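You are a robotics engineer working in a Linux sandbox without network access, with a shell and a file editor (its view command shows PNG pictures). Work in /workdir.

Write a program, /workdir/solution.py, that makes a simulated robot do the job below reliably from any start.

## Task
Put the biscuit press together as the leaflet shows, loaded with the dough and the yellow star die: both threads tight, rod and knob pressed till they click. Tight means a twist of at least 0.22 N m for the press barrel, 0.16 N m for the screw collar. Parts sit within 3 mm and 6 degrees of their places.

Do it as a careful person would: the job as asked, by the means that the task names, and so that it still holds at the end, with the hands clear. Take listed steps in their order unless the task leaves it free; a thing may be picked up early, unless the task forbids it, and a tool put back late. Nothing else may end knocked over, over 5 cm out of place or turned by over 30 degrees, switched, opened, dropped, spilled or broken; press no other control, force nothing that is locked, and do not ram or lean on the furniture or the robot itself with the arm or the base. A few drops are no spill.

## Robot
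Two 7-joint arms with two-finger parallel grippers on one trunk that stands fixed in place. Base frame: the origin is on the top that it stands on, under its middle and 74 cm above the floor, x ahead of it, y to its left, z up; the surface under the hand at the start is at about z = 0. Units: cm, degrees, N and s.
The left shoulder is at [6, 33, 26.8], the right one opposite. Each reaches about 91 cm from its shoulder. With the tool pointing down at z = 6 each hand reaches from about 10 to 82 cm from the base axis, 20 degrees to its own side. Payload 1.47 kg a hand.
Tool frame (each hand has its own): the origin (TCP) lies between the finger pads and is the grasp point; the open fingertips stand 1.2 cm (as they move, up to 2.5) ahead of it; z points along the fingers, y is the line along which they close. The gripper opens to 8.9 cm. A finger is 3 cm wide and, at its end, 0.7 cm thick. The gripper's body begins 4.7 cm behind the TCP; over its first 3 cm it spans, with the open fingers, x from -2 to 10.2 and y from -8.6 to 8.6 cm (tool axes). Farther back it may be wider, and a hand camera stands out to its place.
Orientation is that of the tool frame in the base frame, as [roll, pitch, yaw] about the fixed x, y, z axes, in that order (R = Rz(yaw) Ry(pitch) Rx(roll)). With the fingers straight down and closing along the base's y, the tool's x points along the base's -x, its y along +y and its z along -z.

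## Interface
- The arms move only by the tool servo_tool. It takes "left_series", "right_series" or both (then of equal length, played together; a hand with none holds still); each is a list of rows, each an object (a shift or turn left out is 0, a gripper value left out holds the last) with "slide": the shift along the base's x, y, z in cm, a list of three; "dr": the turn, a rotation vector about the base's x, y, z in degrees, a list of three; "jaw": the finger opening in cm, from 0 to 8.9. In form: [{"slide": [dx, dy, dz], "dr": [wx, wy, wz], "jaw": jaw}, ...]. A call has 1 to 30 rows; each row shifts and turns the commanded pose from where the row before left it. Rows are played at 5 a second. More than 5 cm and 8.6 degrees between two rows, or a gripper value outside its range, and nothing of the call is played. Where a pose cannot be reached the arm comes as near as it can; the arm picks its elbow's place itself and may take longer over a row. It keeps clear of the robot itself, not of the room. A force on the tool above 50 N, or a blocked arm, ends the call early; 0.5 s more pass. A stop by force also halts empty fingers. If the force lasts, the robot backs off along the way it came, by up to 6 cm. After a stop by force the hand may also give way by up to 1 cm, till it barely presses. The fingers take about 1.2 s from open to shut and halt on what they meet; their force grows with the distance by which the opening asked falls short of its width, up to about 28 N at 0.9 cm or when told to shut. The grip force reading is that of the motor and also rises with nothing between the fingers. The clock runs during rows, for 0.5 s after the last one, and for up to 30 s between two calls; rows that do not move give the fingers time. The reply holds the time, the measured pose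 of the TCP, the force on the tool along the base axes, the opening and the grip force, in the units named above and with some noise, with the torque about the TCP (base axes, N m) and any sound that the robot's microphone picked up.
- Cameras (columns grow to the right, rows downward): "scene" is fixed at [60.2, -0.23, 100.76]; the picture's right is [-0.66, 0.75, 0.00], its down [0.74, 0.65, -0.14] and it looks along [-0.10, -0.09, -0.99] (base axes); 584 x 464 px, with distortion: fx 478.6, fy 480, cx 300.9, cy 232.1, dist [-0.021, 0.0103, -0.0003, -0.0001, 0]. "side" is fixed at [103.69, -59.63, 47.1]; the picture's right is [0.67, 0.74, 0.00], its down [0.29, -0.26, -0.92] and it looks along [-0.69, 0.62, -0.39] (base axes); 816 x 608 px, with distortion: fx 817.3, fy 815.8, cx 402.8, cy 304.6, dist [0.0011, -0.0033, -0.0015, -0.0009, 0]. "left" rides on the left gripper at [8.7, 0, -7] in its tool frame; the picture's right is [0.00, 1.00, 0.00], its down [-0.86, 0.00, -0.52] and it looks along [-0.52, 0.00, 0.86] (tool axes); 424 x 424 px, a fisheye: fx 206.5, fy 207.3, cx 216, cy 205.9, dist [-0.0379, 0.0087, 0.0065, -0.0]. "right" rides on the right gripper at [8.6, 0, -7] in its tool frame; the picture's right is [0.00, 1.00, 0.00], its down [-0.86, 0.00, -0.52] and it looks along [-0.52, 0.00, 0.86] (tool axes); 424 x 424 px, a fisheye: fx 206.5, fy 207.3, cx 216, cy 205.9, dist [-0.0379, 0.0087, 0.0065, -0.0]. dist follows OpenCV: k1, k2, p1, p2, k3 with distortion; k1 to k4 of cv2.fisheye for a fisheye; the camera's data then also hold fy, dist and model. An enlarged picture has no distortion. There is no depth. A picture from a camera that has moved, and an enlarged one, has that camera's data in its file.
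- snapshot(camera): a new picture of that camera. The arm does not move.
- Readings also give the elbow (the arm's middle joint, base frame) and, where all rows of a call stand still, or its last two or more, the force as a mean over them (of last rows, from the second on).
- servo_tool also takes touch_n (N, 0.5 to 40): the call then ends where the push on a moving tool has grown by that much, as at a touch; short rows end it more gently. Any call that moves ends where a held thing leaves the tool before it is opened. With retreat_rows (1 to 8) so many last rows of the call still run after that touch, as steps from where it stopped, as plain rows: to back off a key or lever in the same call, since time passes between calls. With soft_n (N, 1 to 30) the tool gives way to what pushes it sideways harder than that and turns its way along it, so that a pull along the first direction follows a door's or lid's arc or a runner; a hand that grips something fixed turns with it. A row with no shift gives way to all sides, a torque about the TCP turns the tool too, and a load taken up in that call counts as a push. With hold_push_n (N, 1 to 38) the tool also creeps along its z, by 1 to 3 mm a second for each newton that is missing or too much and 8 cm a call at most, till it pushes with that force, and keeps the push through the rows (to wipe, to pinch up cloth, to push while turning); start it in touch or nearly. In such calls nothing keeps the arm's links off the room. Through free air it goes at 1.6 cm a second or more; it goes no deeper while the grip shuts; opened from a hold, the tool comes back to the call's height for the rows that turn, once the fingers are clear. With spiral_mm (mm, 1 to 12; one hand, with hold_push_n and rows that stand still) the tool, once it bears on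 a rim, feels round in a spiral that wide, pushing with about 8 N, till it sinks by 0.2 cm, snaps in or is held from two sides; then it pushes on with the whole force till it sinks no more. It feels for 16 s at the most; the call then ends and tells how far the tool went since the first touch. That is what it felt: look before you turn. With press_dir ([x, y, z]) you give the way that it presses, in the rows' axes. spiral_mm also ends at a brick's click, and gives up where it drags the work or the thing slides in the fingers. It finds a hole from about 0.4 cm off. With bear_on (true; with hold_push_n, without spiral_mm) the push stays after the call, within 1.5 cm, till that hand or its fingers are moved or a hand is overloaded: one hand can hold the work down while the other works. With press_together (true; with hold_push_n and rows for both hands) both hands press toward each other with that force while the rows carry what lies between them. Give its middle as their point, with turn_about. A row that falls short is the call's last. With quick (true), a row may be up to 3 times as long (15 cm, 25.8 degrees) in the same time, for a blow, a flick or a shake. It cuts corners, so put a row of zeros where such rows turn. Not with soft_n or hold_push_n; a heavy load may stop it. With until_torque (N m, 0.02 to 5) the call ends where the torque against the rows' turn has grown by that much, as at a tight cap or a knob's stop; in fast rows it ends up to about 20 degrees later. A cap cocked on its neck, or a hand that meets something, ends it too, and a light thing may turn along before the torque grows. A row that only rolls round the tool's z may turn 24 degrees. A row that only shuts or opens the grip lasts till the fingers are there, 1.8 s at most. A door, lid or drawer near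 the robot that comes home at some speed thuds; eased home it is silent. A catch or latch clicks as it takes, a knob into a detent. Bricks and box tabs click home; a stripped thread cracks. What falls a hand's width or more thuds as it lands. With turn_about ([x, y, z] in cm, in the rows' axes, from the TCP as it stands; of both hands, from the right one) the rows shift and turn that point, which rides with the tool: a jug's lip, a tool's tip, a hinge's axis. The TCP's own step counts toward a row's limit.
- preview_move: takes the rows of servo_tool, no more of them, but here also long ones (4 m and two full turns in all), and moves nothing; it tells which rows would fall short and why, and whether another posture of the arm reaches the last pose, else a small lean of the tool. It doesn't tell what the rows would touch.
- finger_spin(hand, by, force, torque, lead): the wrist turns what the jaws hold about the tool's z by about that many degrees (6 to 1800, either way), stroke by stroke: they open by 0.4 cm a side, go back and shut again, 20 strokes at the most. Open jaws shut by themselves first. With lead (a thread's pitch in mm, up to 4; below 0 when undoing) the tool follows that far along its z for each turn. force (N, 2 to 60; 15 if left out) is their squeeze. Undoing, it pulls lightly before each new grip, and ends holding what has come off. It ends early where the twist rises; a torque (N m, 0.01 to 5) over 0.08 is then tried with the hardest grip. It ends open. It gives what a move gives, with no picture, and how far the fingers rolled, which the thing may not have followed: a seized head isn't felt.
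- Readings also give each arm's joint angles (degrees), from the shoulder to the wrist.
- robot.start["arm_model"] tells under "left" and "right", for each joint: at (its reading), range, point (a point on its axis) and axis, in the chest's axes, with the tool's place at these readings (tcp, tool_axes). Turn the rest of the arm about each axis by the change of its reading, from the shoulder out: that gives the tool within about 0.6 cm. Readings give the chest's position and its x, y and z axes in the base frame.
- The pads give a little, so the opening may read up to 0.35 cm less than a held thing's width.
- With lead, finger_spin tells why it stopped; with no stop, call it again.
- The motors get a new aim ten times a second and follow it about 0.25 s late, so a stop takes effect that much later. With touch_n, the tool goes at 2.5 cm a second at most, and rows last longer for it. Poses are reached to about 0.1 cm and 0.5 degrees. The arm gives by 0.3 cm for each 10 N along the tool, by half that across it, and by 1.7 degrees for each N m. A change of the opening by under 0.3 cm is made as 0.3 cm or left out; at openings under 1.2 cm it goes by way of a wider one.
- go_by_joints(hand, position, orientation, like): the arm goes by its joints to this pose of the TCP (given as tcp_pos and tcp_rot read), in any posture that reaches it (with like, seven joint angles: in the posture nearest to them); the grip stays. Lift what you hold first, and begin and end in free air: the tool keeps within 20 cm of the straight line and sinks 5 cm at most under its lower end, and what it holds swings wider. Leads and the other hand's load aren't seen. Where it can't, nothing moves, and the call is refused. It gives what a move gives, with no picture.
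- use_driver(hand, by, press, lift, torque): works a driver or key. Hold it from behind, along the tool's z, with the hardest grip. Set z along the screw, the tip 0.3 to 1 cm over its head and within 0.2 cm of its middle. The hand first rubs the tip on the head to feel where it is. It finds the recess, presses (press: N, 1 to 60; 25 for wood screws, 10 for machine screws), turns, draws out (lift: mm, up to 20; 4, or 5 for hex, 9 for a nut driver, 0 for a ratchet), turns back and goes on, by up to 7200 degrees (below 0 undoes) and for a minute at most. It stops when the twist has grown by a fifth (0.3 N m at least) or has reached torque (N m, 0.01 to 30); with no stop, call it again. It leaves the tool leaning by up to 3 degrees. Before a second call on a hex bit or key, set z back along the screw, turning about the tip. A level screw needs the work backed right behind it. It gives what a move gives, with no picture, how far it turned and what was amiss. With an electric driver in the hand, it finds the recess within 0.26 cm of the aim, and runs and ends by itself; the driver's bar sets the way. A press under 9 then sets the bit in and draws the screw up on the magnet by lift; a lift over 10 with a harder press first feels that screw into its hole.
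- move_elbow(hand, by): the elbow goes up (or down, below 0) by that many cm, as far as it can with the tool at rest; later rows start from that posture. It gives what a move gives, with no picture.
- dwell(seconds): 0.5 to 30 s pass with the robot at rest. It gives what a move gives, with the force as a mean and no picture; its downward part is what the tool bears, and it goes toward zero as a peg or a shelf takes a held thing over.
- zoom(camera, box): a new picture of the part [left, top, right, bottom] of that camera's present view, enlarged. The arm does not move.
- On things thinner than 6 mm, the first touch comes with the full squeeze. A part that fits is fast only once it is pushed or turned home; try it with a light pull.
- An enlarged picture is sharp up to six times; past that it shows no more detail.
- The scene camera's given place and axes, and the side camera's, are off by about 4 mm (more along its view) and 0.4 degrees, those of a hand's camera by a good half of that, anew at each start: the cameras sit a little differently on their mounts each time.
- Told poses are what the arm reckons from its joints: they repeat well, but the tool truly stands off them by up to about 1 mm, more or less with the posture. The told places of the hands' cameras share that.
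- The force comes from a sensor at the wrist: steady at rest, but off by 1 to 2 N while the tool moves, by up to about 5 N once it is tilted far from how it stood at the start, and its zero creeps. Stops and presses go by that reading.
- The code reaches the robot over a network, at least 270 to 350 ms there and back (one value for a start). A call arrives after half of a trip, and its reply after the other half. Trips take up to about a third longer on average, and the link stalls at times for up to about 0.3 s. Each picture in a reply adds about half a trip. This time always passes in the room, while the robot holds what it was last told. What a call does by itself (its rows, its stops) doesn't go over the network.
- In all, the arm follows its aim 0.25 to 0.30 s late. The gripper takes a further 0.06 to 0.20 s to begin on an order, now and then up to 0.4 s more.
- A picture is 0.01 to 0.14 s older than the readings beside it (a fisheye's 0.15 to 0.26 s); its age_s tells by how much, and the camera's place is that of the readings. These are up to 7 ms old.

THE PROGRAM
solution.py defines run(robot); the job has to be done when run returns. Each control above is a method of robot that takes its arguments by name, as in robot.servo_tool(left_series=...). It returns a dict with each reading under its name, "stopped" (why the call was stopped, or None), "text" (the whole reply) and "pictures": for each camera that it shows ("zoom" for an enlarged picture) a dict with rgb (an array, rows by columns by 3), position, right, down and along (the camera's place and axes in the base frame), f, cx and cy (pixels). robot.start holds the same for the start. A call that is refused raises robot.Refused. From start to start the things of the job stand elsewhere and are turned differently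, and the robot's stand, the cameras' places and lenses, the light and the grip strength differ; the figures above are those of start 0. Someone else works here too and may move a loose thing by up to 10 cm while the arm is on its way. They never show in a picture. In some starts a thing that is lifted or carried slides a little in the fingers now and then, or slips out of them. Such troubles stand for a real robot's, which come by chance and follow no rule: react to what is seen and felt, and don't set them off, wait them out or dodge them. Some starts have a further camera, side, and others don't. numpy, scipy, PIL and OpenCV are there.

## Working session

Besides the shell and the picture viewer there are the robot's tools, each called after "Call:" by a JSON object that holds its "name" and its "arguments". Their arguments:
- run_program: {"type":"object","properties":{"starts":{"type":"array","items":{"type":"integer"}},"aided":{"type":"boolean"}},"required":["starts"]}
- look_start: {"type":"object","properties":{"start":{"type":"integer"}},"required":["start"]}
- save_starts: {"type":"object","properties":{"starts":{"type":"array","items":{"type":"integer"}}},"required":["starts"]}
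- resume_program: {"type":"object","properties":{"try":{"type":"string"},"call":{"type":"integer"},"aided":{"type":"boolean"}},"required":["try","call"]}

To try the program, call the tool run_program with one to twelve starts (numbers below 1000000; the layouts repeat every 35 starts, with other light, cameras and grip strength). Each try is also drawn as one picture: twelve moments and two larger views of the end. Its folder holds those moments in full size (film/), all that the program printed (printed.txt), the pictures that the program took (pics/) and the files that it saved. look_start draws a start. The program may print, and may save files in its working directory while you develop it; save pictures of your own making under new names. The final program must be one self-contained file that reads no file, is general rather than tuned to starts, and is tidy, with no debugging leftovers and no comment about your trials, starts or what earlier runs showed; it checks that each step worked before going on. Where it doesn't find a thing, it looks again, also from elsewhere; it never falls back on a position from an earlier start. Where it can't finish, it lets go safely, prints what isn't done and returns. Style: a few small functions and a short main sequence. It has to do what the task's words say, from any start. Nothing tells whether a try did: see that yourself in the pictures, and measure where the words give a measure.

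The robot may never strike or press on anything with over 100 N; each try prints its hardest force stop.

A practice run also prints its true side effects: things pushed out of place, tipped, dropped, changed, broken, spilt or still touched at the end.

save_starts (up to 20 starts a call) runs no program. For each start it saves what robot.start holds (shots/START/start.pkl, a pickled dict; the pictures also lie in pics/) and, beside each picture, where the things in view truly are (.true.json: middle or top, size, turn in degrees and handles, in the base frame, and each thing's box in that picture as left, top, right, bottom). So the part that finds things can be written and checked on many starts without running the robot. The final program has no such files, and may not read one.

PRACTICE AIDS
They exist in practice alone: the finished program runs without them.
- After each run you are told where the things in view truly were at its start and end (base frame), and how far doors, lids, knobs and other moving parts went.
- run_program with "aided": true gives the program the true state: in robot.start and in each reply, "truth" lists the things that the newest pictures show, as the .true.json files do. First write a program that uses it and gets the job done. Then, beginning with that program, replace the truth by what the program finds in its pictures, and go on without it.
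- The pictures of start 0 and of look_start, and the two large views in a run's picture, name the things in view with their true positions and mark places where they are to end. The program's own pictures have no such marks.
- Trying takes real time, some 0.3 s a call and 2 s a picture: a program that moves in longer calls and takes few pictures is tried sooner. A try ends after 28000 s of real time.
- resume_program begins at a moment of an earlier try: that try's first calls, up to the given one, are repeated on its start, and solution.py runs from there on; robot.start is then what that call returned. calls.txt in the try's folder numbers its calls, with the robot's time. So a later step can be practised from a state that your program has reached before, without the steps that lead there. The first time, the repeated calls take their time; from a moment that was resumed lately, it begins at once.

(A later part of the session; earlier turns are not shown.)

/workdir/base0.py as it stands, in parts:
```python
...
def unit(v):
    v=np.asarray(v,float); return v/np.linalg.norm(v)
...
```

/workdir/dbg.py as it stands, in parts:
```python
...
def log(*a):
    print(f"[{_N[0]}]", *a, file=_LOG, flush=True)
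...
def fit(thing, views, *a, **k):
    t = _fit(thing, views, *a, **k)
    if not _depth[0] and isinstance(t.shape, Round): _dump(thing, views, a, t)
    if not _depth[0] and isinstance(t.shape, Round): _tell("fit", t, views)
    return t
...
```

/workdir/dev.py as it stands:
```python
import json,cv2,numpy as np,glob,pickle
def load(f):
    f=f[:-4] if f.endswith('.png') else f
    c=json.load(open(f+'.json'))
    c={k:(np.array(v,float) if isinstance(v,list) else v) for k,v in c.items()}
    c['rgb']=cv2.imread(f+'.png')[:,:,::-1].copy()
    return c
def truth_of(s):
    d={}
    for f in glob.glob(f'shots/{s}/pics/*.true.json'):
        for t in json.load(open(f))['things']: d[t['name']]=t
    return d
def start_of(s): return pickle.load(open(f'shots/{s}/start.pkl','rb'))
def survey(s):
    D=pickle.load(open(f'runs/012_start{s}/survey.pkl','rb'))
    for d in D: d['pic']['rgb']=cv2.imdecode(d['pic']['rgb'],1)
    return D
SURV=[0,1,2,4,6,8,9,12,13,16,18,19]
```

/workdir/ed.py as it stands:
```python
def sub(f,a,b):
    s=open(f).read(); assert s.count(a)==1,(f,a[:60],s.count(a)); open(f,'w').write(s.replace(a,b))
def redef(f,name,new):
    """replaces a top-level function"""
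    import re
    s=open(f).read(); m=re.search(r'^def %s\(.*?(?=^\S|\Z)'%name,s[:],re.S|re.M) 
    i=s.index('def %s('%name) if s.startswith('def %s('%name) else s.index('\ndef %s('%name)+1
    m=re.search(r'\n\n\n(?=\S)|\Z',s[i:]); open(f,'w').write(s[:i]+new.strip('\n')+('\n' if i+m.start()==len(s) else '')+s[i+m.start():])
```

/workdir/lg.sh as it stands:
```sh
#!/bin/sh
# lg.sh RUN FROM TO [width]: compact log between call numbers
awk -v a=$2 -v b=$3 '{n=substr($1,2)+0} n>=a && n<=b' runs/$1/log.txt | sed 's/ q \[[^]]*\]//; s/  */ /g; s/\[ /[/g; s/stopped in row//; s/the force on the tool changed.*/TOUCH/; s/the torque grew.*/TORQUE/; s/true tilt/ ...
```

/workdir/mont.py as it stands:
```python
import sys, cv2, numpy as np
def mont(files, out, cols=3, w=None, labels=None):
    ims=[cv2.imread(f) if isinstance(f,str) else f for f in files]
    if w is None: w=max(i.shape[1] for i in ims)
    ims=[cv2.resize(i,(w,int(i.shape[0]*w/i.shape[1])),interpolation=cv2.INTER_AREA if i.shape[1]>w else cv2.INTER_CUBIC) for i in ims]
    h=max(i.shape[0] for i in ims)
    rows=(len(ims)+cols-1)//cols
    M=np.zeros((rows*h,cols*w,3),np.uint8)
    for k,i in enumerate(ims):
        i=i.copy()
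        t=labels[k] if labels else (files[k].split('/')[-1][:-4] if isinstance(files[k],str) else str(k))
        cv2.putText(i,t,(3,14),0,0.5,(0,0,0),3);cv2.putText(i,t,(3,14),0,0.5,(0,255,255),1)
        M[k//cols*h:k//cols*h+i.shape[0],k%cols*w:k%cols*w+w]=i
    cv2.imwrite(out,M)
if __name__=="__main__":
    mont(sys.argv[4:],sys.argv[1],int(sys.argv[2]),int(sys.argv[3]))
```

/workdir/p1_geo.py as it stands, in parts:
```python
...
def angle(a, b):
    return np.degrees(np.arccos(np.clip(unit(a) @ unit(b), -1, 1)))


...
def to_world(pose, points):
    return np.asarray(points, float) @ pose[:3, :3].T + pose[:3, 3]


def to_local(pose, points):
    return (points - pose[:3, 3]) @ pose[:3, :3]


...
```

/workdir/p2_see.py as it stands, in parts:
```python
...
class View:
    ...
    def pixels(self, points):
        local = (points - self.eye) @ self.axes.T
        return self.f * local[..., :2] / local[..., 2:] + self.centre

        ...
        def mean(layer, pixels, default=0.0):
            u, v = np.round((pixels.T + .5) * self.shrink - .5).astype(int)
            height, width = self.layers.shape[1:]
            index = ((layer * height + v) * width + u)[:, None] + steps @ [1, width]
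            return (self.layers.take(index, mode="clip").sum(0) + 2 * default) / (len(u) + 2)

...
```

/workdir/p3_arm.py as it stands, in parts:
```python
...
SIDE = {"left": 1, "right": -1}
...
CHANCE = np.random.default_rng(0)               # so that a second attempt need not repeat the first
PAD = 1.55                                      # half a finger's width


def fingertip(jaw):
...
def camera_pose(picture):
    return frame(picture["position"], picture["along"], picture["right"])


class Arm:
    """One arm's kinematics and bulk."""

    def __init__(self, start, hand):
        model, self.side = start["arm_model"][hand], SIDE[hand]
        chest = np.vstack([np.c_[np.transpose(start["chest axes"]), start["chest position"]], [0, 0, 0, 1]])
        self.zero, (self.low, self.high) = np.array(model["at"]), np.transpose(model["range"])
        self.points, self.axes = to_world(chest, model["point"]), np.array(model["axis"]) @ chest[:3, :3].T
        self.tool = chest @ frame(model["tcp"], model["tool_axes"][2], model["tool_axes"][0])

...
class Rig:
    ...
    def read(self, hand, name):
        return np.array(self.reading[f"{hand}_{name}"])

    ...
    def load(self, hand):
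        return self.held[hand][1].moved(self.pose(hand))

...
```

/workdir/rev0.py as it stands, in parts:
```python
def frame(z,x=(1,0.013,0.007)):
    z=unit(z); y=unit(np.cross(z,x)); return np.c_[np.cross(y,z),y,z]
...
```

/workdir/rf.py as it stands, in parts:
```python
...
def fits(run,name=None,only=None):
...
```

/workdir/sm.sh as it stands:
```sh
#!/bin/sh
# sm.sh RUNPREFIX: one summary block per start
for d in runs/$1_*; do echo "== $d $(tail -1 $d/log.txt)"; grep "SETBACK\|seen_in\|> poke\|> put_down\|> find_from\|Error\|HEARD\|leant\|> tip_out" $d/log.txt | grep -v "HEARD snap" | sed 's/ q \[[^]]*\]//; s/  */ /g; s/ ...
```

```bash
cd /workdir; sh sm.sh 049
```

```text
== runs/049_start20 [598] cpu 72.305015922
[49] .80 z2.54,2.6;[49] > poke ['right', 'die'];[104] .72 z3.08,0.5;[234] .77 z2.29,0.2;[268] .71 z1.83,1.3;[302] .80 z8.17,0.7;[336] .71 z9.98,3.5;[356] SETBACK in line_up there is no free way for the arm;[386] .90 z11.95,0.5;[516] .91 z11.23,0.5;[553] .75 z13.54,2.1;[596] .87 z19.65,0.3;
== runs/049_start21 [564] cpu 77.625466294
[50] .67 z1.42,0.2;[50] > poke ['right', 'die'];[106] .78 z2.97,0.4;[221] .78 z2.31,0.4;[256] .67 z2.66,1.1;[292] .84 z8.26,1.0;[324] .70 z10.17,0.7;[362] .92 z11.92,0.3;[466] .90 z11.24,0.4;[502] .89 z13.65,0.2;[516] SETBACK in pick_up the knob slipped from the fingers;[563] .85 z19.72,0.1;
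== runs/049_start22 [581] cpu 95.928220476
[50] .60 z1.34,0.3;[50] > poke ['right', 'die'];[106] .78 z2.98,0.1;[215] .74 z2.23,0.3;[233] SETBACK in line_up stopped (right hand): the held thing left the tool; the commanded pose is now the mea;[259] .77 z1.98,1.5;[279] SETBACK in line_up there is no free way for the arm;[309] .82 z8.19,0.9;[349] SETBACK in put_in the rod did not click;[384] SETBACK in put_in the rod did not click;[417] SETBACK in put_in the rod did not click;[420] > put_down ['left'];[467] SETBACK in put_in the rod did not click;[485] SETBACK in put_in the rod did not click;[505] SETBACK in put_in the rod did not click;[508] > put_down ['right'];HEARD thud ;[536] SETBACK in hand_over the fingers were stopped short of the rod;[553] SETBACK in hand_over the fingers missed the rod;[568] SETBACK in hand_over the fingers were stopped short of the rod;[572] > put_down ['right'];
== runs/049_start23 [645] cpu 80.794532808
[49] .67 z1.5,0.5;[49] > poke ['right', 'die'];HEARD thud ;[73] SETBACK in hand_over the barrel slipped from the fingers;[123] .77 z3.01,0.3;[228] .73 z2.27,0.1;[254] SETBACK in hand_over the dough slipped from the fingers;[312] .66 z1.51,3.1;[346] .85 z8.31,1.4;[380] .60 z10.3,3.3;[416] .92 z11.92,0.7;[545] .92 z11.22,0.2;[583] .87 z13.7,1.4;[597] SETBACK in pick_up the fingers missed the knob;[644] .86 z19.74,0.9;
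== runs/049_start24 [583] cpu 69.967581476
[50] .61 z1.39,0.3;[50] > poke ['right', 'die'];[105] .75 z2.97,1.9;[206] .76 z2.25,0.2;[240] .70 z2.27,2.5;[274] .81 z8.16,0.7;[306] .67 z10.29,1.7;[321] SETBACK in pick_up the fingers missed the collar;[363] .91 z11.97,0.3;[498] .93 z11.25,0.7;[536] .91 z13.71,3.4;[581] .87 z19.6,0.6;
```

```bash
cd /workdir && sh lg.sh 049_start22 309 386 150
```

```text
[309] fit press sc 0.87 foot [48.62 2.47 -0.08] tilt 0.4 ['309_left']
[309] fit piston sc 0.82 foot [48.59 2.4 8.11] tilt 0.5 ['309_left']
[309] seen_in_place -> sc 0.82 foot [-0.03 -0.03 8.19] tilt 0.9 0.2s
[309] > do_step ['rod']
[309] > survey ['press', 'rod']
[310] t654 L joints [34.95 38.03 32.01] F [-0.4 0.1 0.2] Mz 0.01 op 8.89 0.1 
[312] rec press sc 0.85 foot [49. 2.47 0.01] tilt 0.0 ['312_scene']
[313] rec rod sc 0.66 foot [37.65 31.28 0.92] tilt 0.0 ['313_scene']
[313] > pick_up ['rod']
[314] t660 L jaw 3.6 [34.99 37.99 32.03] F [-0.2 -0.2 0.5] Mz 0.01 op 3.56 0.1 
[315] t662 L joints [37.71 31.26 26.91] F [-0.1 -0.2 0.6] Mz 0.02 op 3.56 0.1 
[316] rec rod sc 0.76 foot [38.13 31.45 0.78] tilt 0.0 ['316_left']
[317] t664 L joints [38.16 31.47 17.91] F [-0.3 -0.2 0.1] Mz 0.01 op 3.56 0.0 
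[318] rec rod sc 0.75 foot [38.12 31.44 0.72] tilt 0.0 ['316_left', '318_left']
[319] t666 L joints [38.23 31.44 16.95] F [-0.2 0. 0.7] Mz 0.02 op 3.56 0.1 
[320] t672 L 24 rows [38.24 31.47 7.3 ] F [-0.3 -0.2 0. ] Mz 0.02 op 3.56 0.1 
[321] t674 L jaw 0.0 [38.25 31.46 7.31] F [0. -0.7 0.1] Mz 0.02 op 0.99 27.7 
[323] t679 L 10 rows [38.22 31.44 16.38] F [-0.1 0. -0.1] Mz 0.02 op 0.99 27.7 
[323] > put_in ['left', 'rod']
[323] > line_up ['left', 'rod']
[324] t682 R jaw 8.9 [34.95 -37.98 32.02] F [-0.1 0.2 -0.1] Mz 0.02 op 8.89 0.0 
[325] t684 R joints [49.04 -14.16 28.31] F [-0.4 0. -0.1] Mz -0.03 op 8.89 0.1 
[326] t686 L joints [38.22 31.47 20.9 ] F [-0.3 -0.2 0.2] Mz 0.01 op 0.99 28.3 
[327] t688 L joints [49.02 2.37 20.92] F [-0.4 0. 0.4] Mz 0.01 op 0.99 27.4 
[328] fit press sc 0.83 foot [49.62 2.57 0. ] tilt 0.0 ['328_left']
[328] fit rod sc 0.60 foot [48.89 2.17 14.62] tilt 0.1 ['328_left']
[329] t690 L 1 rows [49.71 2.9 20.88] F [0. 0. 0.3] Mz 0.02 op 0.99 27.6 
[330] fit press sc 0.84 foot [49.6 2.53 0. ] tilt 0.0 ['330_left']
[330] fit rod sc 0.67 foot [49.37 2.72 14.58] tilt 0.1 ['330_left']
[331] t691 L 1 rows [49.96 2.67 20.85] F [-0.2 0.1 0.1] Mz 0.02 op 0.99 28.2 
[332] fit press sc 0.85 foot [49.62 2.55 0. ] tilt 0.0 ['332_left']
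[332] fit rod sc 0.66 foot [49.32 2.59 14.55] tilt 0.1 ['332_left']
[333] t693 L 1 rows [50.28 2.59 20.93] F [-0.1 0.1 0.1] Mz 0.01 op 0.99 28.2 
[334] fit press sc 0.83 foot [49.59 2.54 0. ] tilt 0.0 ['334_left']
[334] fit rod sc 0.55 foot [49.46 2.58 14.63] tilt 0.1 ['334_left']
[334] > lower ['left', 'rod']
[335] t696 L 4 rows [50.36 2.59 19.11] F [0. -0.2 0.6] Mz 0.01 op 0.99 27.9 
[336] t699 L 24 rows [50.43 2.58 17.83] F [0. 0.1 1.6] Mz 0.01 op 0.99 28.0 STOP  14  TOUCH
[337] t701 L 1 rows [50.41 2.59 19.03] F [-0.2 0.1 0.1] Mz 0.01 op 0.99 27.9 
[338] t702 L 1 rows [50.31 2.67 19.17] F [-0.1 0.1 0.1] Mz 0.0 op 0.99 28.1 
[339] t705 L 24 rows [50.31 2.65 18.08] F [-0.3 -0.4 1.4] Mz 0.0 op 0.99 27.9 STOP  12  TOUCH
[340] t706 L 1 rows [50.23 2.67 19.06] F [-0.1 -0.3 0.2] Mz 0.0 op 0.99 28.0 
[341] t707 L 1 rows [50.42 2.28 19.15] F [0.1 -0.1 0.4] Mz 0.01 op 0.99 28.0 
[342] t711 L 24 rows [50.51 2.26 18.09] F [-0.1 -0.2 1.9] Mz 0.01 op 0.99 27.4 STOP  12  TOUCH
[343] t712 L 1 rows [50.43 2.31 19.08] F [-0.3 0. 0.1] Mz 0.02 op 0.99 27.5 
[344] t713 L 1 rows [50.64 2.72 19.07] F [-0.2 -0.2 0.2] Mz 0.01 op 0.99 27.7 
[345] t718 L 23 rows [50.57 2.8 16.32] F [-0.3 -0.4 0.5] Mz 0.0 op 0.99 28.3 
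[346] fit press sc 0.89 foot [49.09 2.56 0.16] tilt 0.5 ['346_right']
[346] > press_down ['left', 'rod']
[347] t721 L 5 rows [50.58 2.72 15.76] F [-0.2 0.1 0.2] Mz 0.0 op 0.99 28.2 
[348] t723 L 5 rows [50.59 2.81 15.68] F [-0.1 0. 0.4] Mz 0.0 op 0.99 27.4 
[349] t725 L 7 rows [50.57 2.84 21.71] F [0. -0.4 0. ] Mz 0.0 op 0.99 28.0 
[349] SETBACK in put_in the rod did not click
[349] > recover []
[351] t729 R jaw 8.9 [49.01 -14.21 28.32] F [-0.4 0. 0.1] Mz -0.04 op 8.89 0.0 
[351] > do_step ['rod']
[351] > survey ['press', 'rod']
[352] t732 L joints [35.07 37.93 31.99] F [-0.1 -0.3 0.2] Mz 0.0 op 0.99 28.1 
[353] t734 R joints [35. -38. 32.01] F [-0.1 0.1 0. ] Mz 0.02 op 8.89 0.2 
[355] rec press sc 0.85 foot [48.9 2.47 0.06] tilt 0.0 ['355_scene']
[355] > put_in ['left', 'rod']
[355] > line_up ['left', 'rod']
[356] t738 R jaw 8.9 [35.02 -37.99 32.01] F [-0.3 0.3 0. ] Mz 0.02 op 8.89 0.0 
[357] t741 R joints [48.91 -14.19 28.33] F [-0.1 0.1 0.1] Mz -0.01 op 8.89 0.1 
[358] t744 L joints [49.75 2.62 20.95] F [-0.3 -0.1 0.3] Mz 0.01 op 0.99 28.2 
[359] fit press sc 0.78 foot [49.52 2.57 -0. ] tilt 0.0 ['359_left']
[359] fit rod sc 0.56 foot [49.11 2.52 14.65] tilt 0.3 ['359_left']
[360] t746 L 1 rows [50.07 2.54 20.86] F [-0.3 0.1 0.2] Mz 0.01 op 0.99 27.4 
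[361] fit press sc 0.82 foot [49.48 2.54 0. ] tilt 0.0 ['361_left']
[361] fit rod sc 0.50 foot [49.24 2.51 14.56] tilt 0.4 ['361_left']
[362] t748 L 1 rows [50.31 2.6 20.92] F [-0.4 -0.1 0.2] Mz 0.01 op 0.99 28.4 
[363] fit press sc 0.81 foot [49.45 2.53 0. ] tilt 0.0 ['363_left']
[363] fit rod sc 0.52 foot [49.4 2.65 14.62] tilt 0.3 ['363_left']
[363] > lower ['left', 'rod']
[364] t751 L 4 rows [50.34 2.4 19.05] F [-0.1 -0.2 0.4] Mz 0.01 op 0.99 27.6 
[365] t754 L 23 rows [50.41 2.41 17.91] F [-0.5 0. 1.3] Mz 0.0 op 0.99 28.1 STOP  13  TOUCH
[366] t756 L 1 rows [50.33 2.42 18.97] F [0. -0.7 0.1] Mz 0.01 op 0.99 27.7 
[367] t757 L 1 rows [50.21 2.44 19.15] F [0. -0.1 0.2] Mz 0.01 op 0.99 28.0 
[368] t760 L 24 rows [50.22 2.45 18.01] F [-0.3 0.1 1.5] Mz 0.01 op 0.99 27.9 STOP  13  TOUCH
[369] t762 L 1 rows [50.23 2.44 19.12] F [-0.1 0. 0.2] Mz 0.02 op 0.99 27.8 
[370] t763 L 1 rows [50.55 2.36 19.11] F [-0.1 -0.3 0.3] Mz 0.01 op 0.99 27.7 
[371] t766 L 24 rows [50.55 2.36 17.91] F [-0.4 -0.2 1.3] Mz 0.0 op 0.99 27.8 STOP  13  TOUCH
[372] t767 L 1 rows [50.52 2.43 19.07] F [-0.4 -0.2 0.3] Mz 0.0 op 0.99 28.1 
[373] t768 L 1 rows [50.35 2.73 19.05] F [-0.1 -0.3 0.4] Mz 0.0 op 0.99 27.4 
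[374] t772 L 23 rows [50.32 2.68 17.89] F [0. 0.1 1.6] Mz 0.0 op 0.99 27.3 STOP  14  TOUCH
[375] t773 L 1 rows [50.22 2.71 19.02] F [-0.1 -0.1 0.5] Mz 0.0 op 0.99 27.4 
[376] t775 L 2 rows [50.28 2.13 19.1 ] F [-0.2 -0.1 -0.3] Mz 0.0 op 0.99 27.5 
[377] t778 L 23 rows [50.34 2.13 17.83] F [-0.3 0. 1.7] Mz 0.01 op 0.99 27.9 STOP  14  TOUCH
[378] t780 L 1 rows [50.26 2.19 19.08] F [-0.2 -0.1 0.4] Mz 0.0 op 0.99 28.0 
[379] t781 L 2 rows [50.77 2.63 19.11] F [-0.2 -0.3 0.4] Mz 0.01 op 0.99 28.1 
[380] t786 L 24 rows [50.75 2.57 16.21] F [0. 0.1 0.1] Mz 0.01 op 0.99 27.7 
[381] fit press sc 0.90 foot [49.02 2.58 0.18] tilt 0.5 ['381_right']
[381] > press_down ['left', 'rod']
[382] t789 L 5 rows [50.69 2.56 15.64] F [0. 0. 0.2] Mz -0.01 op 0.99 28.1 
[383] t791 L 5 rows [50.79 2.57 15.63] F [-0.2 0.1 0.3] Mz 0.0 op 0.99 27.4 
[384] t793 L 7 rows [50.79 2.64 21.67] F [-0.1 0. 0.5] Mz 0.0 op 0.99 27.8 
[384] SETBACK in put_in the rod did not click
[384] > recover []
[386] t797 R jaw 8.9 [48.9 -14.2 28.32] F [-0.2 -0.1 0.1] Mz -0.02 op 8.89 0.2 
[386] > do_step ['rod']
[386] > survey ['press', 'rod']
```

```bash
cd /workdir && cat om.py | head -20; python3 - <<'E'
import cv2,numpy as np
ims=[cv2.imread(f'runs/049_start22/o{n}_left.jpg') for n in (328,330,332,334)]
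cv2.imwrite('/tmp/m.png',np.vstack([np.hstack([cv2.resize(i,None,fx=1.5,fy=1.5) for i in ims[k:k+2]]) for k in (0,2)]))
E
```

```text
# om.py H run/tag ... : montage of overlays into v/a.jpg
import cv2,sys,glob,numpy as np
H=int(sys.argv[1]); ims=[]
for a in sys.argv[2:]:
    if '/' in a: run,a=a.split('/')
    for f in sorted(glob.glob(f'runs/{run}/o{a}*.jpg'))[:1]:
        i=cv2.imread(f); i=cv2.resize(i,(int(i.shape[1]*H/i.shape[0]),H)); cv2.putText(i,a,(4,16),0,.55,(255,255,255),2); ims.append(i)
rows=[[]]
for i in ims:
    if sum(x.shape[1] for x in rows[-1])+i.shape[1]>1700: rows.append([])
    rows[-1].append(i)
rows=[np.hstack(r) for r in rows]; W=max(r.shape[1] for r in rows)
cv2.imwrite('v/a.jpg',np.vstack([np.pad(r,((0,0),(0,W-r.shape[1]),(0,0))) for r in rows]))
```

View /tmp/m.png

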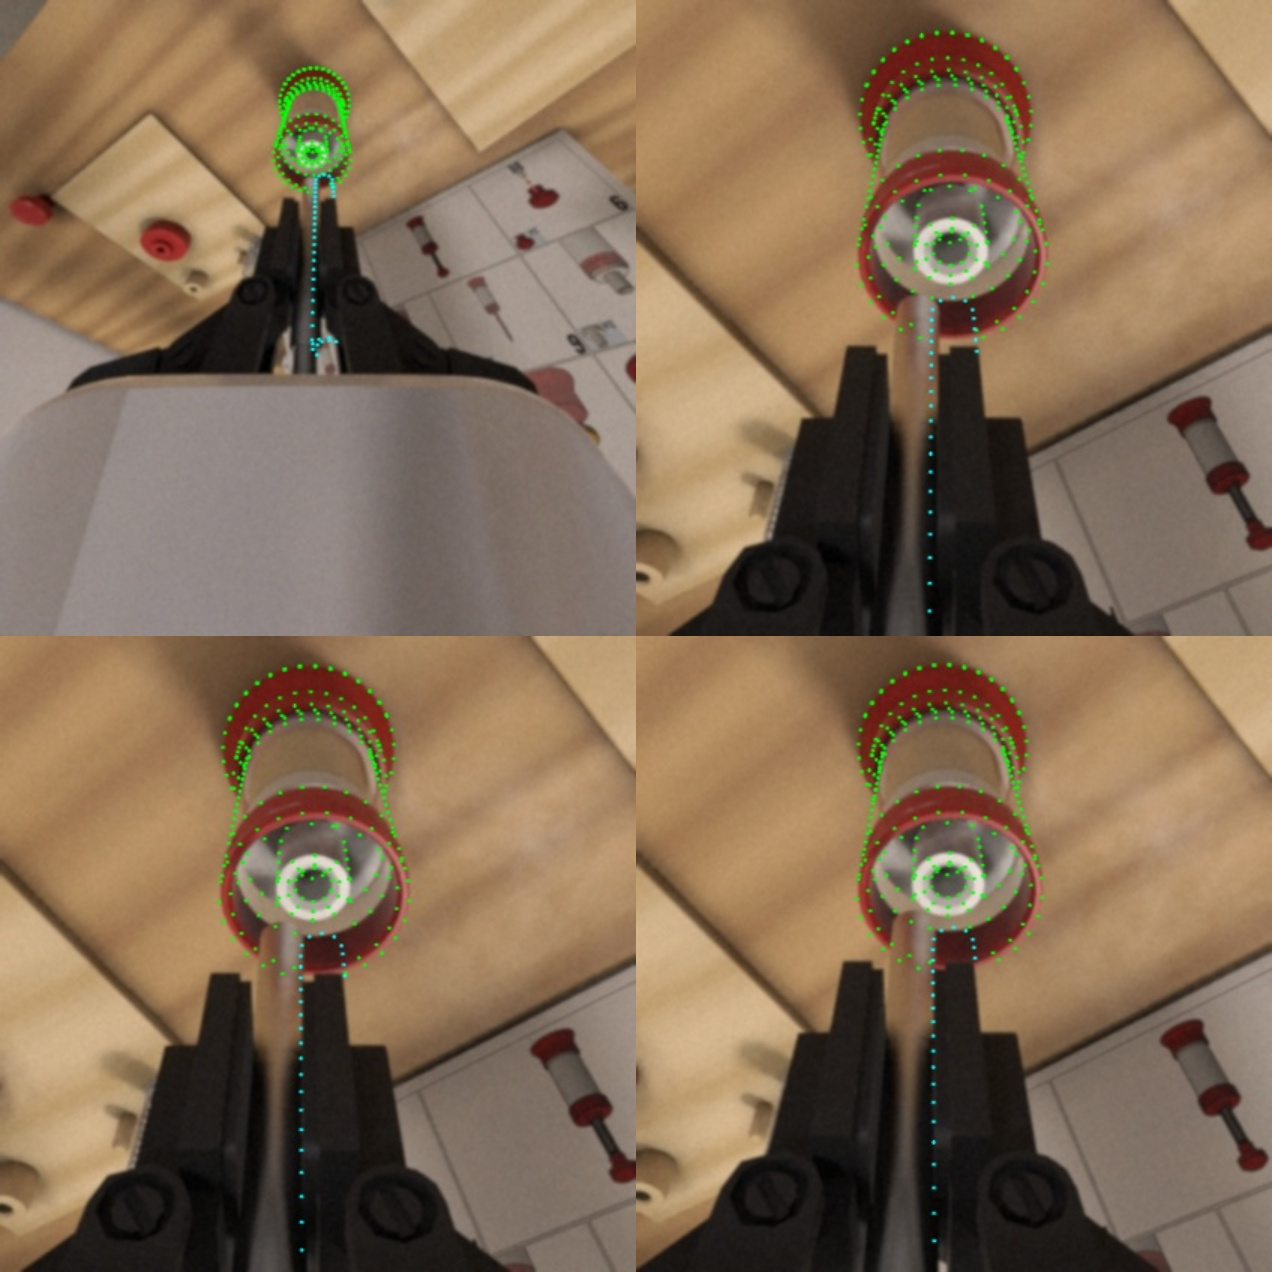

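```bash
cd /workdir && cat vt.py | head -20; cat > /tmp/c.py <<'E'
exec(open('rf.py').read())
import glob
rows=[];names=[]
for d in sorted(glob.glob('runs/0[2-4]*')):
    run=d.split('/')[1]
    try:
        rs=[r for r in fits(run,'rod') if len(r['views'])==1 and r['thing'].foot[2]>13 and angle(r['thing'].axis,Z)<10]
    except Exception as e: continue
    for r in rs[:2]:
        v=r['views'][0]
        pose=min((s for s in v.screens if isinstance(s.shape,Box)),key=lambda s:np.linalg.norm(s.foot-r['thing'].middle)).pose
        ys=np.arange(-60,61)/20
        pts=np.array([[(PAD,y,z) for y in ys] for z in np.arange(3.5,-.5,-.05)])
        im=cv2.remap(v.rgb,np.float32(v.pixels(to_world(pose,pts))),None,cv2.INTER_LINEAR)
        im[:,60]=(0,255,0); im[21,::4]=(0,255,255)
        im=cv2.resize(im.clip(0,255).astype(np.uint8),None,fx=1.5,fy=1.5); cv2.putText(im,run[:3]+run[9:]+' '+v.tag[:5],(2,10),0,.38,(255,255,255),1)
        rows.append(im)
print(len(rows)); rows=rows[-48:]
while len(rows)%8: rows.append(0*rows[0])
cv2.imwrite('/tmp/m.png',np.vstack([np.hstack(rows[k:k+8]) for k in range(0,len(rows),8)])[:,:,::-1])
E
python3 - < /tmp/c.py
```

```text
import time
from dev import *
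from mont import mont
exec(open('p1_geo.py').read()); exec(open('p2_see.py').read())
np.set_printoptions(precision=2,suppress=True,linewidth=200)
NAME={"press foot ring":"ring","star die":"die","press barrel":"barrel","chilled dough log":"dough","piston":"piston","plunger rod":"rod","screw collar":"collar","long spring":"spring","palm knob":"knob","flower die":"blue die","heart die":"pink die","die board":"die board","plunger board":"rod board","biscuit press leaflet":"leaflet"}
def undist(p):
    p=dict(p); K=np.array([[p['f'],0,p['cx']],[0,p['fy'],p['cy']],[0,0,1]]); K2=K.copy(); K2[1,1]=p['f']
    p['rgb']=cv2.undistort(p['rgb'],K,np.array(p['dist']),None,K2); return p
def tint_of(p,fish=False):
    C=chroma(cv2.GaussianBlur(p['rgb'].astype(np.float32),(0,0),1.5)).reshape(2,-1)
    w=(abs(C[0]+.13)<.12)&(abs(C[1]+.5)<.25)
    return np.array([np.median(C[0][w]),np.percentile(C[1][w],40)])
def draw(view,things,crop=None,up=1):
    im=cv2.resize(view.rgb.clip(0,255).astype(np.uint8)[:,:,::-1],None,fx=up,fy=up,interpolation=cv2.INTER_CUBIC).copy()
    for t,c in zip(things,[(0,255,0),(255,255,0)]*20):
        for u in (view.edges(t,t.shape.reach/12)[1]+.5)*up-.5: cv2.circle(im,(int(u[0]*16),int(u[1]*16)),14,c,-1,cv2.LINE_AA,4)
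    return im
def placed(shape,middle,axis):
    return Thing(shape,frame(np.array(middle)-unit(axis)*shape.middle[2],axis))
48
```

View /tmp/m.png

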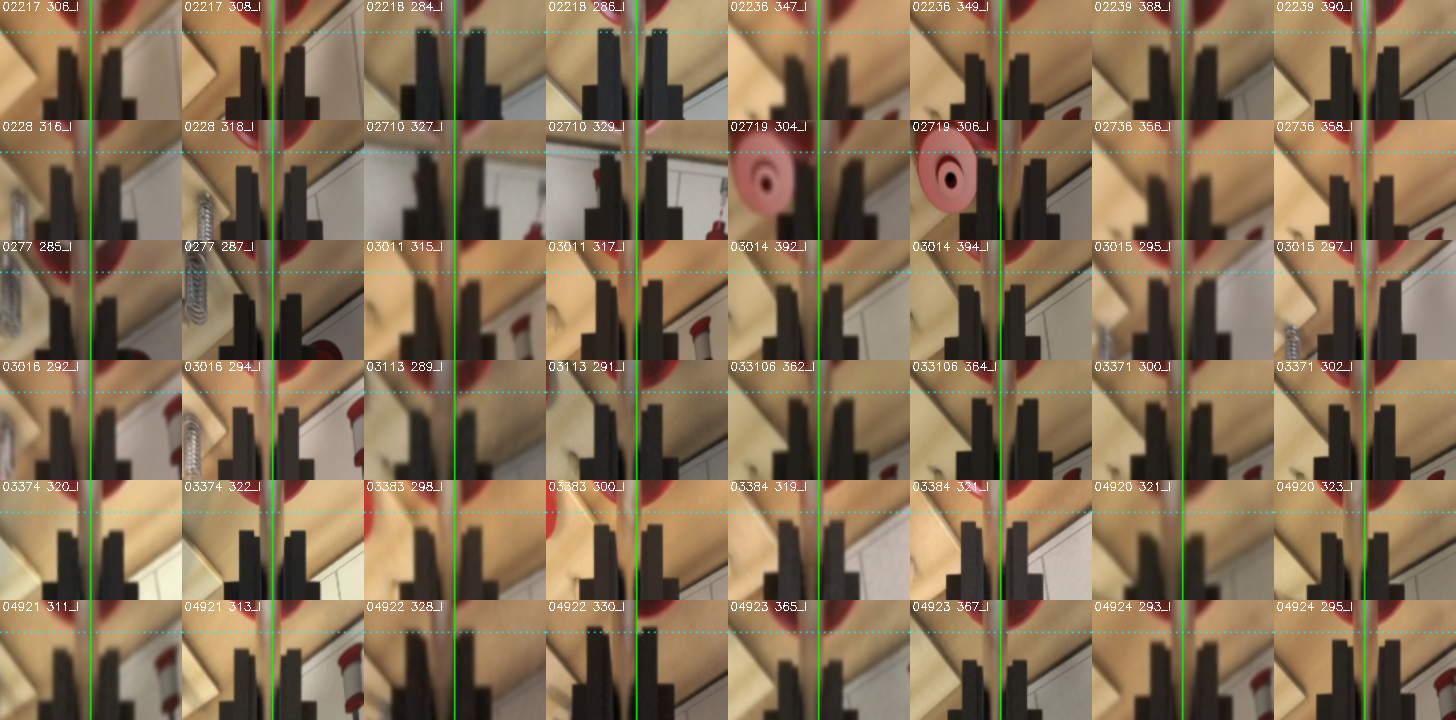

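```bash
cd /workdir && ls shots; cat > /tmp/c.py <<'E'
exec(open('vt.py').read()); exec(open('p3_arm.py').read())
import pickle,glob
rows=[]
for s in (0,1,2,3,7,18):
    st=pickle.load(open(f'shots/{s}/start.pkl','rb'))
    for h in SIDE:
        p=st['pictures'][h]
        if s==0: print({k:v for k,v in p.items() if k!='rgb'}, st[h+'_opening'])
        R=Rotation.from_euler('xyz',st[h+'_tcp_rot'],degrees=True).as_matrix(); pose=frame(st[h+'_tcp_pos'],R[:,2],R[:,0])
        pts=np.array([[(1.2,y,z) for y in np.arange(-9,9,.04)] for z in np.arange(3.5,-3.5,-.04)])
        loc=to_local(camera_pose(p),to_world(pose,pts)).reshape(1,-1,3)
        K=np.array([[p['f'],0,p['cx']],[0,p['fy'],p['cy']],[0,0,1]])
        px=cv2.fisheye.projectPoints(loc,np.zeros(3),np.zeros(3),K,np.array(p['dist']))[0].reshape(*pts.shape[:2],2)
        im=cv2.remap(p['rgb'],np.float32(px),None,cv2.INTER_CUBIC)
        im=(255*(im/255)**.6).astype(np.uint8)
        im[57,::4]=(0,255,255); im[::4,225+111]=(0,255,0); im[::4,225-111]=(0,255,0)
        rows.append(im)
cv2.imwrite('/tmp/m.png',np.vstack([np.hstack(rows[k:k+3]) for k in range(0,len(rows),3)])[:,:,::-1])
E
python3 - < /tmp/c.py
```

```text
0
1
10
109
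11
12
13
14
15
16
17
18
19
2
3
4
5
6
7
8
9
{'position': array([31.7 , 22.6 , 36.27]), 'right': array([0., 1., 0.]), 'down': array([ 0.86, -0.  ,  0.52]), 'along': array([ 0.52,  0.  , -0.86]), 'f': 206.5, 'cx': 216.0, 'cy': 205.9, 'fy': 207.3, 'dist': array([-0.04,  0.01,  0.01, -0.  ]), 'model': 'fisheye', 'age_s': 0.224} 8.88
{'position': array([ 34.1 , -18.11,  35.23]), 'right': array([ 0.,  1., -0.]), 'down': array([ 0.86, -0.  ,  0.52]), 'along': array([ 0.52, -0.  , -0.86]), 'f': 206.5, 'cx': 216.0, 'cy': 205.9, 'fy': 207.3, 'dist': array([-0.04,  0.01,  0.01, -0.  ]), 'model': 'fisheye', 'age_s': 0.182} 8.88
```

View /tmp/m.png

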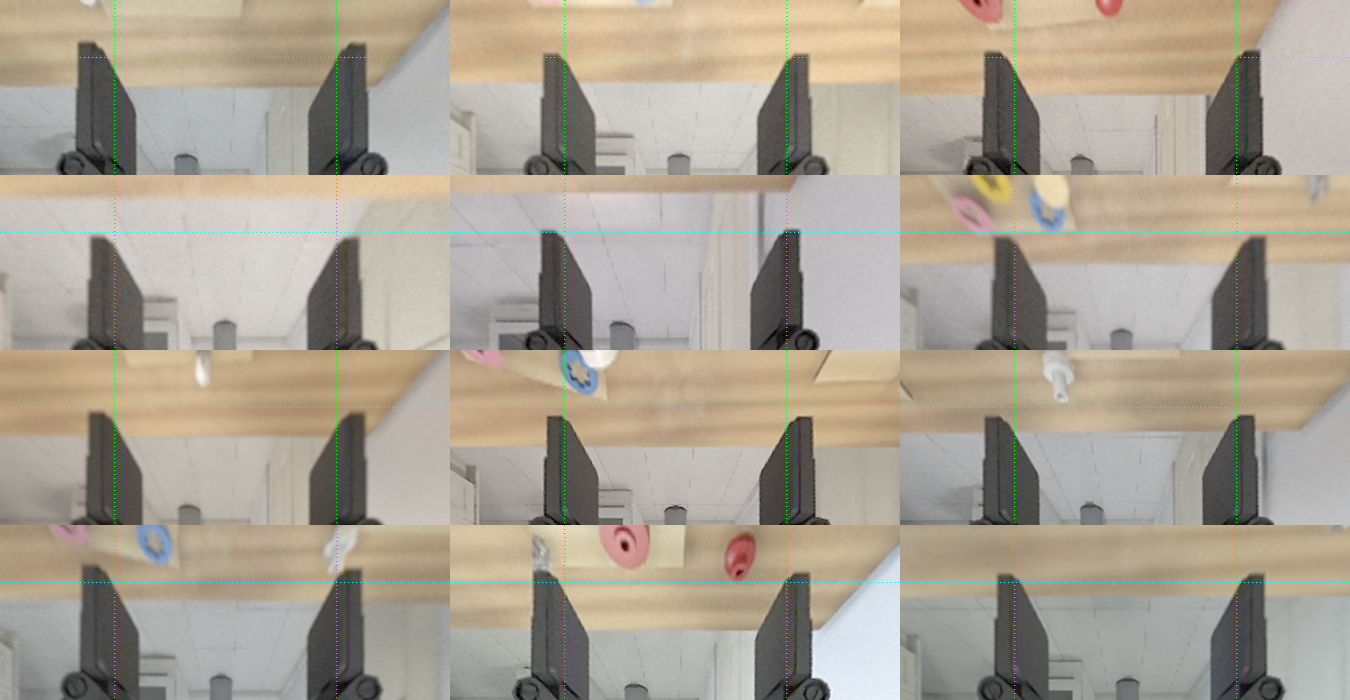

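```bash
cd /workdir; cat > /tmp/c.py <<'E'
from ed import *
sub('p3_arm.py','''class Arm:
''','''def camera_slip(picture, pose):
    """How far a hand's camera sits off its told place, in the tool's frame, by where it shows the open fingertips."""
    camera, planes, gaps = np.linalg.inv(pose) @ camera_pose(picture), [], []
    lens = np.array([[picture["f"], 0, picture["cx"]], [0, picture["fy"], picture["cy"]], [0, 0, 1]])
    shade = np.log(picture["rgb"].max(2) + np.float32(4))
    pattern = np.pad(np.zeros((16, 16), np.float32), (0, 8), constant_values=1)     # a dark corner, bright beyond
    for side in ([1, 1, 1], [1, -1, 1]):
        points = (TIP_CORNER + np.tensordot(np.mgrid[-2:1.7:.04, -2.2:1.9:.04], [Y, Z], (0, 0))) * side
        pixels, _ = cv2.fisheye.projectPoints(to_local(camera, points), 0 * Z, 0 * Z, lens, np.array(picture["dist"]))
        scores = cv2.matchTemplate(cv2.remap(shade, np.float32(pixels), None, cv2.INTER_LINEAR), pattern, cv2.TM_CCOEFF)
        sight = unit(points[16:, 16:][np.unravel_index(scores.argmax(), scores.shape)] - camera[:3, 3])
        planes.append(np.eye(3) - np.outer(sight, sight))
        gaps.append(planes[-1] @ (TIP_CORNER * side - camera[:3, 3]))
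    return np.linalg.solve(sum(planes), sum(gaps))


class Arm:
''')
sub('p3_arm.py','''PAD = 1.55                                      # half a finger's width
''','''PAD = 1.55                                      # half a finger's width
TIP_CORNER = np.array([1.2, 5.3, 1.2])          # an open fingertip's outer corner on the camera's side
''')
E
python3 - < /tmp/c.py; cat > cal.py <<'E'
exec(open('rf.py').read()); exec(open('p3_arm.py').read())
import pickle,glob,os
def slips(s):
    st=pickle.load(open(f'shots/{s}/start.pkl','rb')); out={}
    for h in SIDE:
        R=Rotation.from_euler('xyz',st[h+'_tcp_rot'],degrees=True).as_matrix(); pose=frame(st[h+'_tcp_pos'],R[:,2],R[:,0])
        out[h]=camera_slip(st['pictures'][h],pose), np.linalg.inv(pose)@camera_pose(st['pictures'][h]), st[h+'_opening']
    return out
E
cat > /tmp/c.py <<'E'
exec(open('cal.py').read())
A=[]
for s in sorted(map(int,os.listdir('shots'))):
    o=slips(s); print(s,*[(x[0],x[1][:3,3],x[2]) for x in o.values()]); A+=[np.r_[x[0],x[1][:3,3],x[0]+x[1][:3,3]] for x in o.values()]
print(np.mean(A,0),np.std(A,0))
E
python3 - < /tmp/c.py | sed 's/array//g'
```

```text
0 (([-0.6 ,  0.12,  0.11]), ([ 8.65, -0.08, -7.1 ]), 8.88) (([-0.03, -0.03, -0.11]), ([ 8.52,  0.06, -7.05]), 8.88)
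1 (([-0.29,  0.14,  0.08]), ([ 8.51, -0.07, -7.16]), 8.9) (([-0.11,  0.02,  0.32]), ([ 8.52,  0.03, -7.02]), 8.9)
2 (([ 0.17,  0.21, -0.29]), ([ 8.51, -0.1 , -7.12]), 8.89) (([-0.19, -0.18,  0.37]), ([ 8.49,  0.05, -7.04]), 8.89)
3 (([-0.29, -0.07,  0.53]), ([ 8.5 , -0.05, -7.16]), 8.88) (([-0.03, -0.18,  0.35]), ([ 8.48,  0.05, -7.03]), 8.88)
4 (([-0.24, -0.16,  0.08]), ([ 8.52, -0.09, -7.16]), 8.88) (([ 0.08, -0.11, -0.15]), ([ 8.52,  0.07, -7.03]), 8.88)
5 (([-0.27,  0.34,  0.44]), ([ 8.5 , -0.1 , -7.16]), 8.87) (([-0.08, -0.07,  0.03]), ([ 8.49,  0.05, -7.03]), 8.87)
6 (([-0.03,  0.05, -0.39]), ([ 8.53, -0.07, -7.16]), 8.87) (([-0.06,  0.05, -0.08]), ([ 8.53,  0.06, -7.02]), 8.87)
7 (([-0.14,  0.23,  0.47]), ([ 8.53, -0.09, -7.13]), 8.88) (([-0.39,  0.11, -0.15]), ([ 8.53,  0.05, -7.02]), 8.88)
8 (([-0.42,  0.16,  0.63]), ([ 8.5 , -0.08, -7.18]), 8.87) (([-0.  , -0.16,  0.04]), ([ 8.49,  0.05, -7.05]), 8.87)
9 (([-0.03,  0.16, -0.11]), ([ 8.55, -0.09, -7.16]), 8.88) (([-0.03,  0.1 , -0.17]), ([ 8.48,  0.05, -7.05]), 8.88)
10 (([-0.08,  0.11, -0.22]), ([ 8.5 , -0.1 , -7.16]), 8.87) (([-0.14, -0.15, -0.18]), ([ 8.48,  0.03, -7.01]), 8.87)
11 (([-0.08,  0.26, -0.06]), ([ 8.53, -0.09, -7.18]), 8.88) (([-0.  , -0.02, -0.14]), ([ 8.51,  0.05, -7.01]), 8.88)
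12 (([-0.08,  0.06,  0.13]), ([ 8.5 , -0.09, -7.17]), 8.87) (([-0.29, -0.07, -0.08]), ([ 8.49,  0.09, -7.01]), 8.87)
13 (([-0.16,  0.32,  0.22]), ([ 8.54, -0.09, -7.14]), 8.88) (([-0.11, -0.2 ,  0.34]), ([ 8.54,  0.04, -7.05]), 8.88)
14 (([-0.  ,  0.29, -0.04]), ([ 8.55, -0.09, -7.17]), 8.88) (([-0.44, -0.04,  0.16]), ([ 8.49,  0.07, -7.05]), 8.88)
15 (([-0.22, -0.04,  0.09]), ([ 8.54, -0.09, -7.17]), 8.88) (([-0.27, -0.12,  0.11]), ([ 8.52,  0.04, -7.02]), 8.88)
16 (([-0.  ,  0.32,  0.08]), ([ 8.51, -0.11, -7.14]), 8.88) (([-0.03,  0.15,  0.21]), ([ 8.5 ,  0.07, -7.01]), 8.88)
17 (([ 0.2 ,  0.06, -0.19]), ([ 8.53, -0.12, -7.15]), 8.87) (([-0.34,  0.36,  0.12]), ([ 8.48,  0.07, -7.03]), 8.87)
18 (([-0.32,  0.14, -0.06]), ([ 8.51, -0.09, -7.15]), 8.87) (([-0.05, -0.2 , -0.26]), ([ 8.51,  0.04, -7.06]), 8.87)
19 (([-0.34, -0.3 ,  0.22]), ([ 8.52, -0.11, -7.14]), 8.88) (([ 0.03, -0.03, -0.31]), ([ 8.52,  0.06, -7.05]), 8.88)
109 (([-0.21,  0.05, -0.2 ]), ([ 8.52, -0.11, -7.16]), 8.88) (([-0.22, -0.06,  0.32]), ([ 8.54,  0.04, -7.02]), 8.88)
[-0.15  0.04  0.05  8.52 -0.02 -7.09  8.37  0.02 -7.04] [0.17 0.17 0.24 0.03 0.07 0.06 0.16 0.15 0.25]
```

Call:
{"name": "save_starts", "arguments": {"starts": [20,21,22,23,24,36,39,71,74,83,84,106,118,119,141,144,77,78]}}

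```text
shots/20: start.pkl, pics/000_scene.true.json, pics/000_right.true.json, pics/000_left.true.json, pics/000_side.true.json
shots/21: start.pkl, pics/000_scene.true.json, pics/000_right.true.json, pics/000_left.true.json, pics/000_side.true.json
shots/22: start.pkl, pics/000_scene.true.json, pics/000_right.true.json, pics/000_left.true.json, pics/000_side.true.json
shots/23: start.pkl, pics/000_scene.true.json, pics/000_right.true.json, pics/000_left.true.json, pics/000_side.true.json
shots/24: start.pkl, pics/000_scene.true.json, pics/000_right.true.json, pics/000_left.true.json, pics/000_side.true.json
shots/36: start.pkl, pics/000_scene.true.json, pics/000_right.true.json, pics/000_left.true.json, pics/000_side.true.json
shots/39: start.pkl, pics/000_scene.true.json, pics/000_right.true.json, pics/000_left.true.json, pics/000_side.true.json
shots/71: start.pkl, pics/000_scene.true.json, pics/000_right.true.json, pics/000_left.true.json, pics/000_side.true.json
shots/74: start.pkl, pics/000_scene.true.json, pics/000_right.true.json, pics/000_left.true.json, pics/000_side.true.json
shots/83: start.pkl, pics/000_scene.true.json, pics/000_right.true.json, pics/000_left.true.json, pics/000_side.true.json
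shots/84: start.pkl, pics/000_scene.true.json, pics/000_right.true.json, pics/000_left.true.json, pics/000_side.true.json
shots/106: start.pkl, pics/000_scene.true.json, pics/000_right.true.json, pics/000_left.true.json, pics/000_side.true.json
shots/118: start.pkl, pics/000_scene.true.json, pics/000_right.true.json, pics/000_left.true.json, pics/000_side.true.json
shots/119: start.pkl, pics/000_scene.true.json, pics/000_right.true.json, pics/000_left.true.json, pics/000_side.true.json
shots/141: start.pkl, pics/000_scene.true.json, pics/000_right.true.json, pics/000_left.true.json, pics/000_side.true.json
shots/144: start.pkl, pics/000_scene.true.json, pics/000_right.true.json, pics/000_left.true.json, pics/000_side.true.json
shots/77: start.pkl, pics/000_scene.true.json, pics/000_right.true.json, pics/000_left.true.json, pics/000_side.true.json
shots/78: start.pkl, pics/000_scene.true.json, pics/000_right.true.json, pics/000_left.true.json, pics/000_side.true.json
```

```bash
cd /workdir && cat > /tmp/c.py <<'E'
exec(open('cal.py').read())
A=[x[0] for s in sorted(map(int,os.listdir('shots'))) for x in slips(s).values()]
print(np.mean(A,0),np.std(A,0),np.abs(A-np.mean(A,0)).max(0), slips(22))
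mean=np.mean(A,0)
res={}
for d in sorted(glob.glob('runs/03[0-3]*')+glob.glob('runs/040*')+glob.glob('runs/048*')+glob.glob('runs/027*')):
    run=d.split('/')[1]; s=int(run.split('start')[1])
    if not os.path.exists(f'shots/{s}') or not os.path.exists(d+'/fits.pkl'): continue
    sl=slips(s); k=0
    for r in fits(run,'press'):
        if 'ring' not in r['truth'] or any('scene' in v.tag for v in r['views']) or r['thing'].shape.radius<3: continue
        k+=1
        if k>14: break
        out=[]; eyes=[v.eye.copy() for v in r['views']]
        for mode in (0,1,2):
            for v,e in zip(r['views'],eyes):
                h=v.tag.split('_')[1]
                pose=min((x.pose for x in v.screens if isinstance(x.shape,Box)),key=lambda p:np.linalg.norm(to_world(p,[8.5,0,-7])-e))
                v.eye=e+pose[:3,:3]@[0*mean,sl[h][0],sl[h][0]-mean][mode]
            t=fit(r['thing'],r['views'],*r['args'])
            err=to_world(t.pose,1.7*Z)-r['truth']['ring']['centre']
            out.append(np.r_[err, r['views'][0].axes@err])
        res.setdefault((len(r['views']),str(r['args'])),[]).append(out)
for k,v in res.items():
    v=np.array(v); print(k,len(v))
    for m in range(3): print('   mean',v[:,m].mean(0),'rms',np.sqrt((v[:,m]**2).mean(0)))
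E
time python3 - < /tmp/c.py | sed 's/array//g'
```

```text
[-0.11  0.06  0.04] [0.18 0.17 0.26] [0.48 0.45 0.71] {'left': (([-0.39,  0.51, -0.03]), ([[ 0.  , -0.86, -0.52,  8.52],
       [ 1.  ,  0.  ,  0.  , -0.08],
       [-0.  , -0.52,  0.86, -7.13],
       [ 0.  ,  0.  ,  0.  ,  1.  ]]), 8.89), 'right': (([ 0.06, -0.11, -0.04]), ([[ 0.  , -0.86, -0.52,  8.49],
       [ 1.  ,  0.  ,  0.  ,  0.04],
       [ 0.  , -0.52,  0.86, -7.02],
       [ 0.  ,  0.  ,  0.  ,  1.  ]]), 8.89)}
(1, '((2, 2, 0.01, 0.01, 0.01, 0.01), 2.5)') 62
   mean [-0.01 -0.   -0.    0.    0.01  0.01] rms [0.25 0.34 0.   0.34 0.21 0.13]
   mean [-0.13 -0.07 -0.    0.07  0.11  0.07] rms [0.18 0.2  0.   0.2  0.15 0.09]
   mean [-0.01 -0.01 -0.    0.01  0.01  0.01] rms [0.13 0.2  0.   0.2  0.11 0.07]
(2, '((2, 2, 1, 0.5, 0.5, 0.5), 2)') 57
   mean [-0.09 -0.05  0.05  0.01  0.17  0.04] rms [0.19 0.27 0.25 0.18 0.25 0.28]
   mean [ 0.03  0.    0.24  0.02  0.11 -0.21] rms [0.11 0.08 0.26 0.07 0.14 0.25]
   mean [ 0.    0.04  0.14 -0.04  0.06 -0.12] rms [0.1  0.09 0.18 0.07 0.1  0.18]
(2, '((2, 2, 1, 0.5, 0.5, 0.5), 0.6)') 45
   mean [-0.08 -0.03  0.06  0.01  0.15  0.02] rms [0.18 0.28 0.26 0.21 0.24 0.28]
   mean [ 0.02  0.    0.23  0.03  0.1  -0.21] rms [0.11 0.09 0.25 0.08 0.13 0.24]
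   mean [ 0.01  0.03  0.13 -0.03  0.05 -0.12] rms [0.09 0.1  0.16 0.08 0.09 0.17]
(1, '((1, 1, 1, 0.5, 0.5, 0.5), 1)') 42
   mean [-0.07 -0.04  0.04 -0.02  0.1   0.14] rms [0.18 0.25 0.19 0.18 0.2  0.25]
   mean [ 0.04 -0.07  0.08  0.06  0.17  0.2 ] rms [0.11 0.25 0.11 0.11 0.18 0.21]
   mean [ 0.02 -0.04  0.04  0.    0.09  0.12] rms [0.09 0.16 0.08 0.09 0.11 0.14]
(1, '((1, 1, 0.3, 0.5, 0.5, 0.5), 1.5)') 82
   mean [-0.09 -0.08  0.03  0.01  0.09  0.14] rms [0.18 0.24 0.11 0.18 0.16 0.21]
   mean [ 0.04 -0.07  0.04  0.07  0.14  0.26] rms [0.12 0.3  0.06 0.12 0.16 0.27]
   mean [ 0.03 -0.04  0.02  0.01  0.07  0.15] rms [0.1  0.19 0.05 0.1  0.1  0.17]
(1, '((2, 2, 0.01, 0.01, 0.01, 0.01), 2.0)') 28
   mean [ 0.11  0.09 -0.   -0.04  0.09 -0.06] rms [0.27 0.26 0.   0.25 0.23 0.15]
   mean [ 0.03  0.11 -0.   -0.02  0.16 -0.11] rms [0.12 0.22 0.   0.1  0.19 0.12]
   mean [ 0.05  0.05  0.   -0.07  0.05 -0.04] rms [0.13 0.13 0.   0.13 0.11 0.07]
real	2m4.565s
user	2m27.527s
sys	0m1.621s
```

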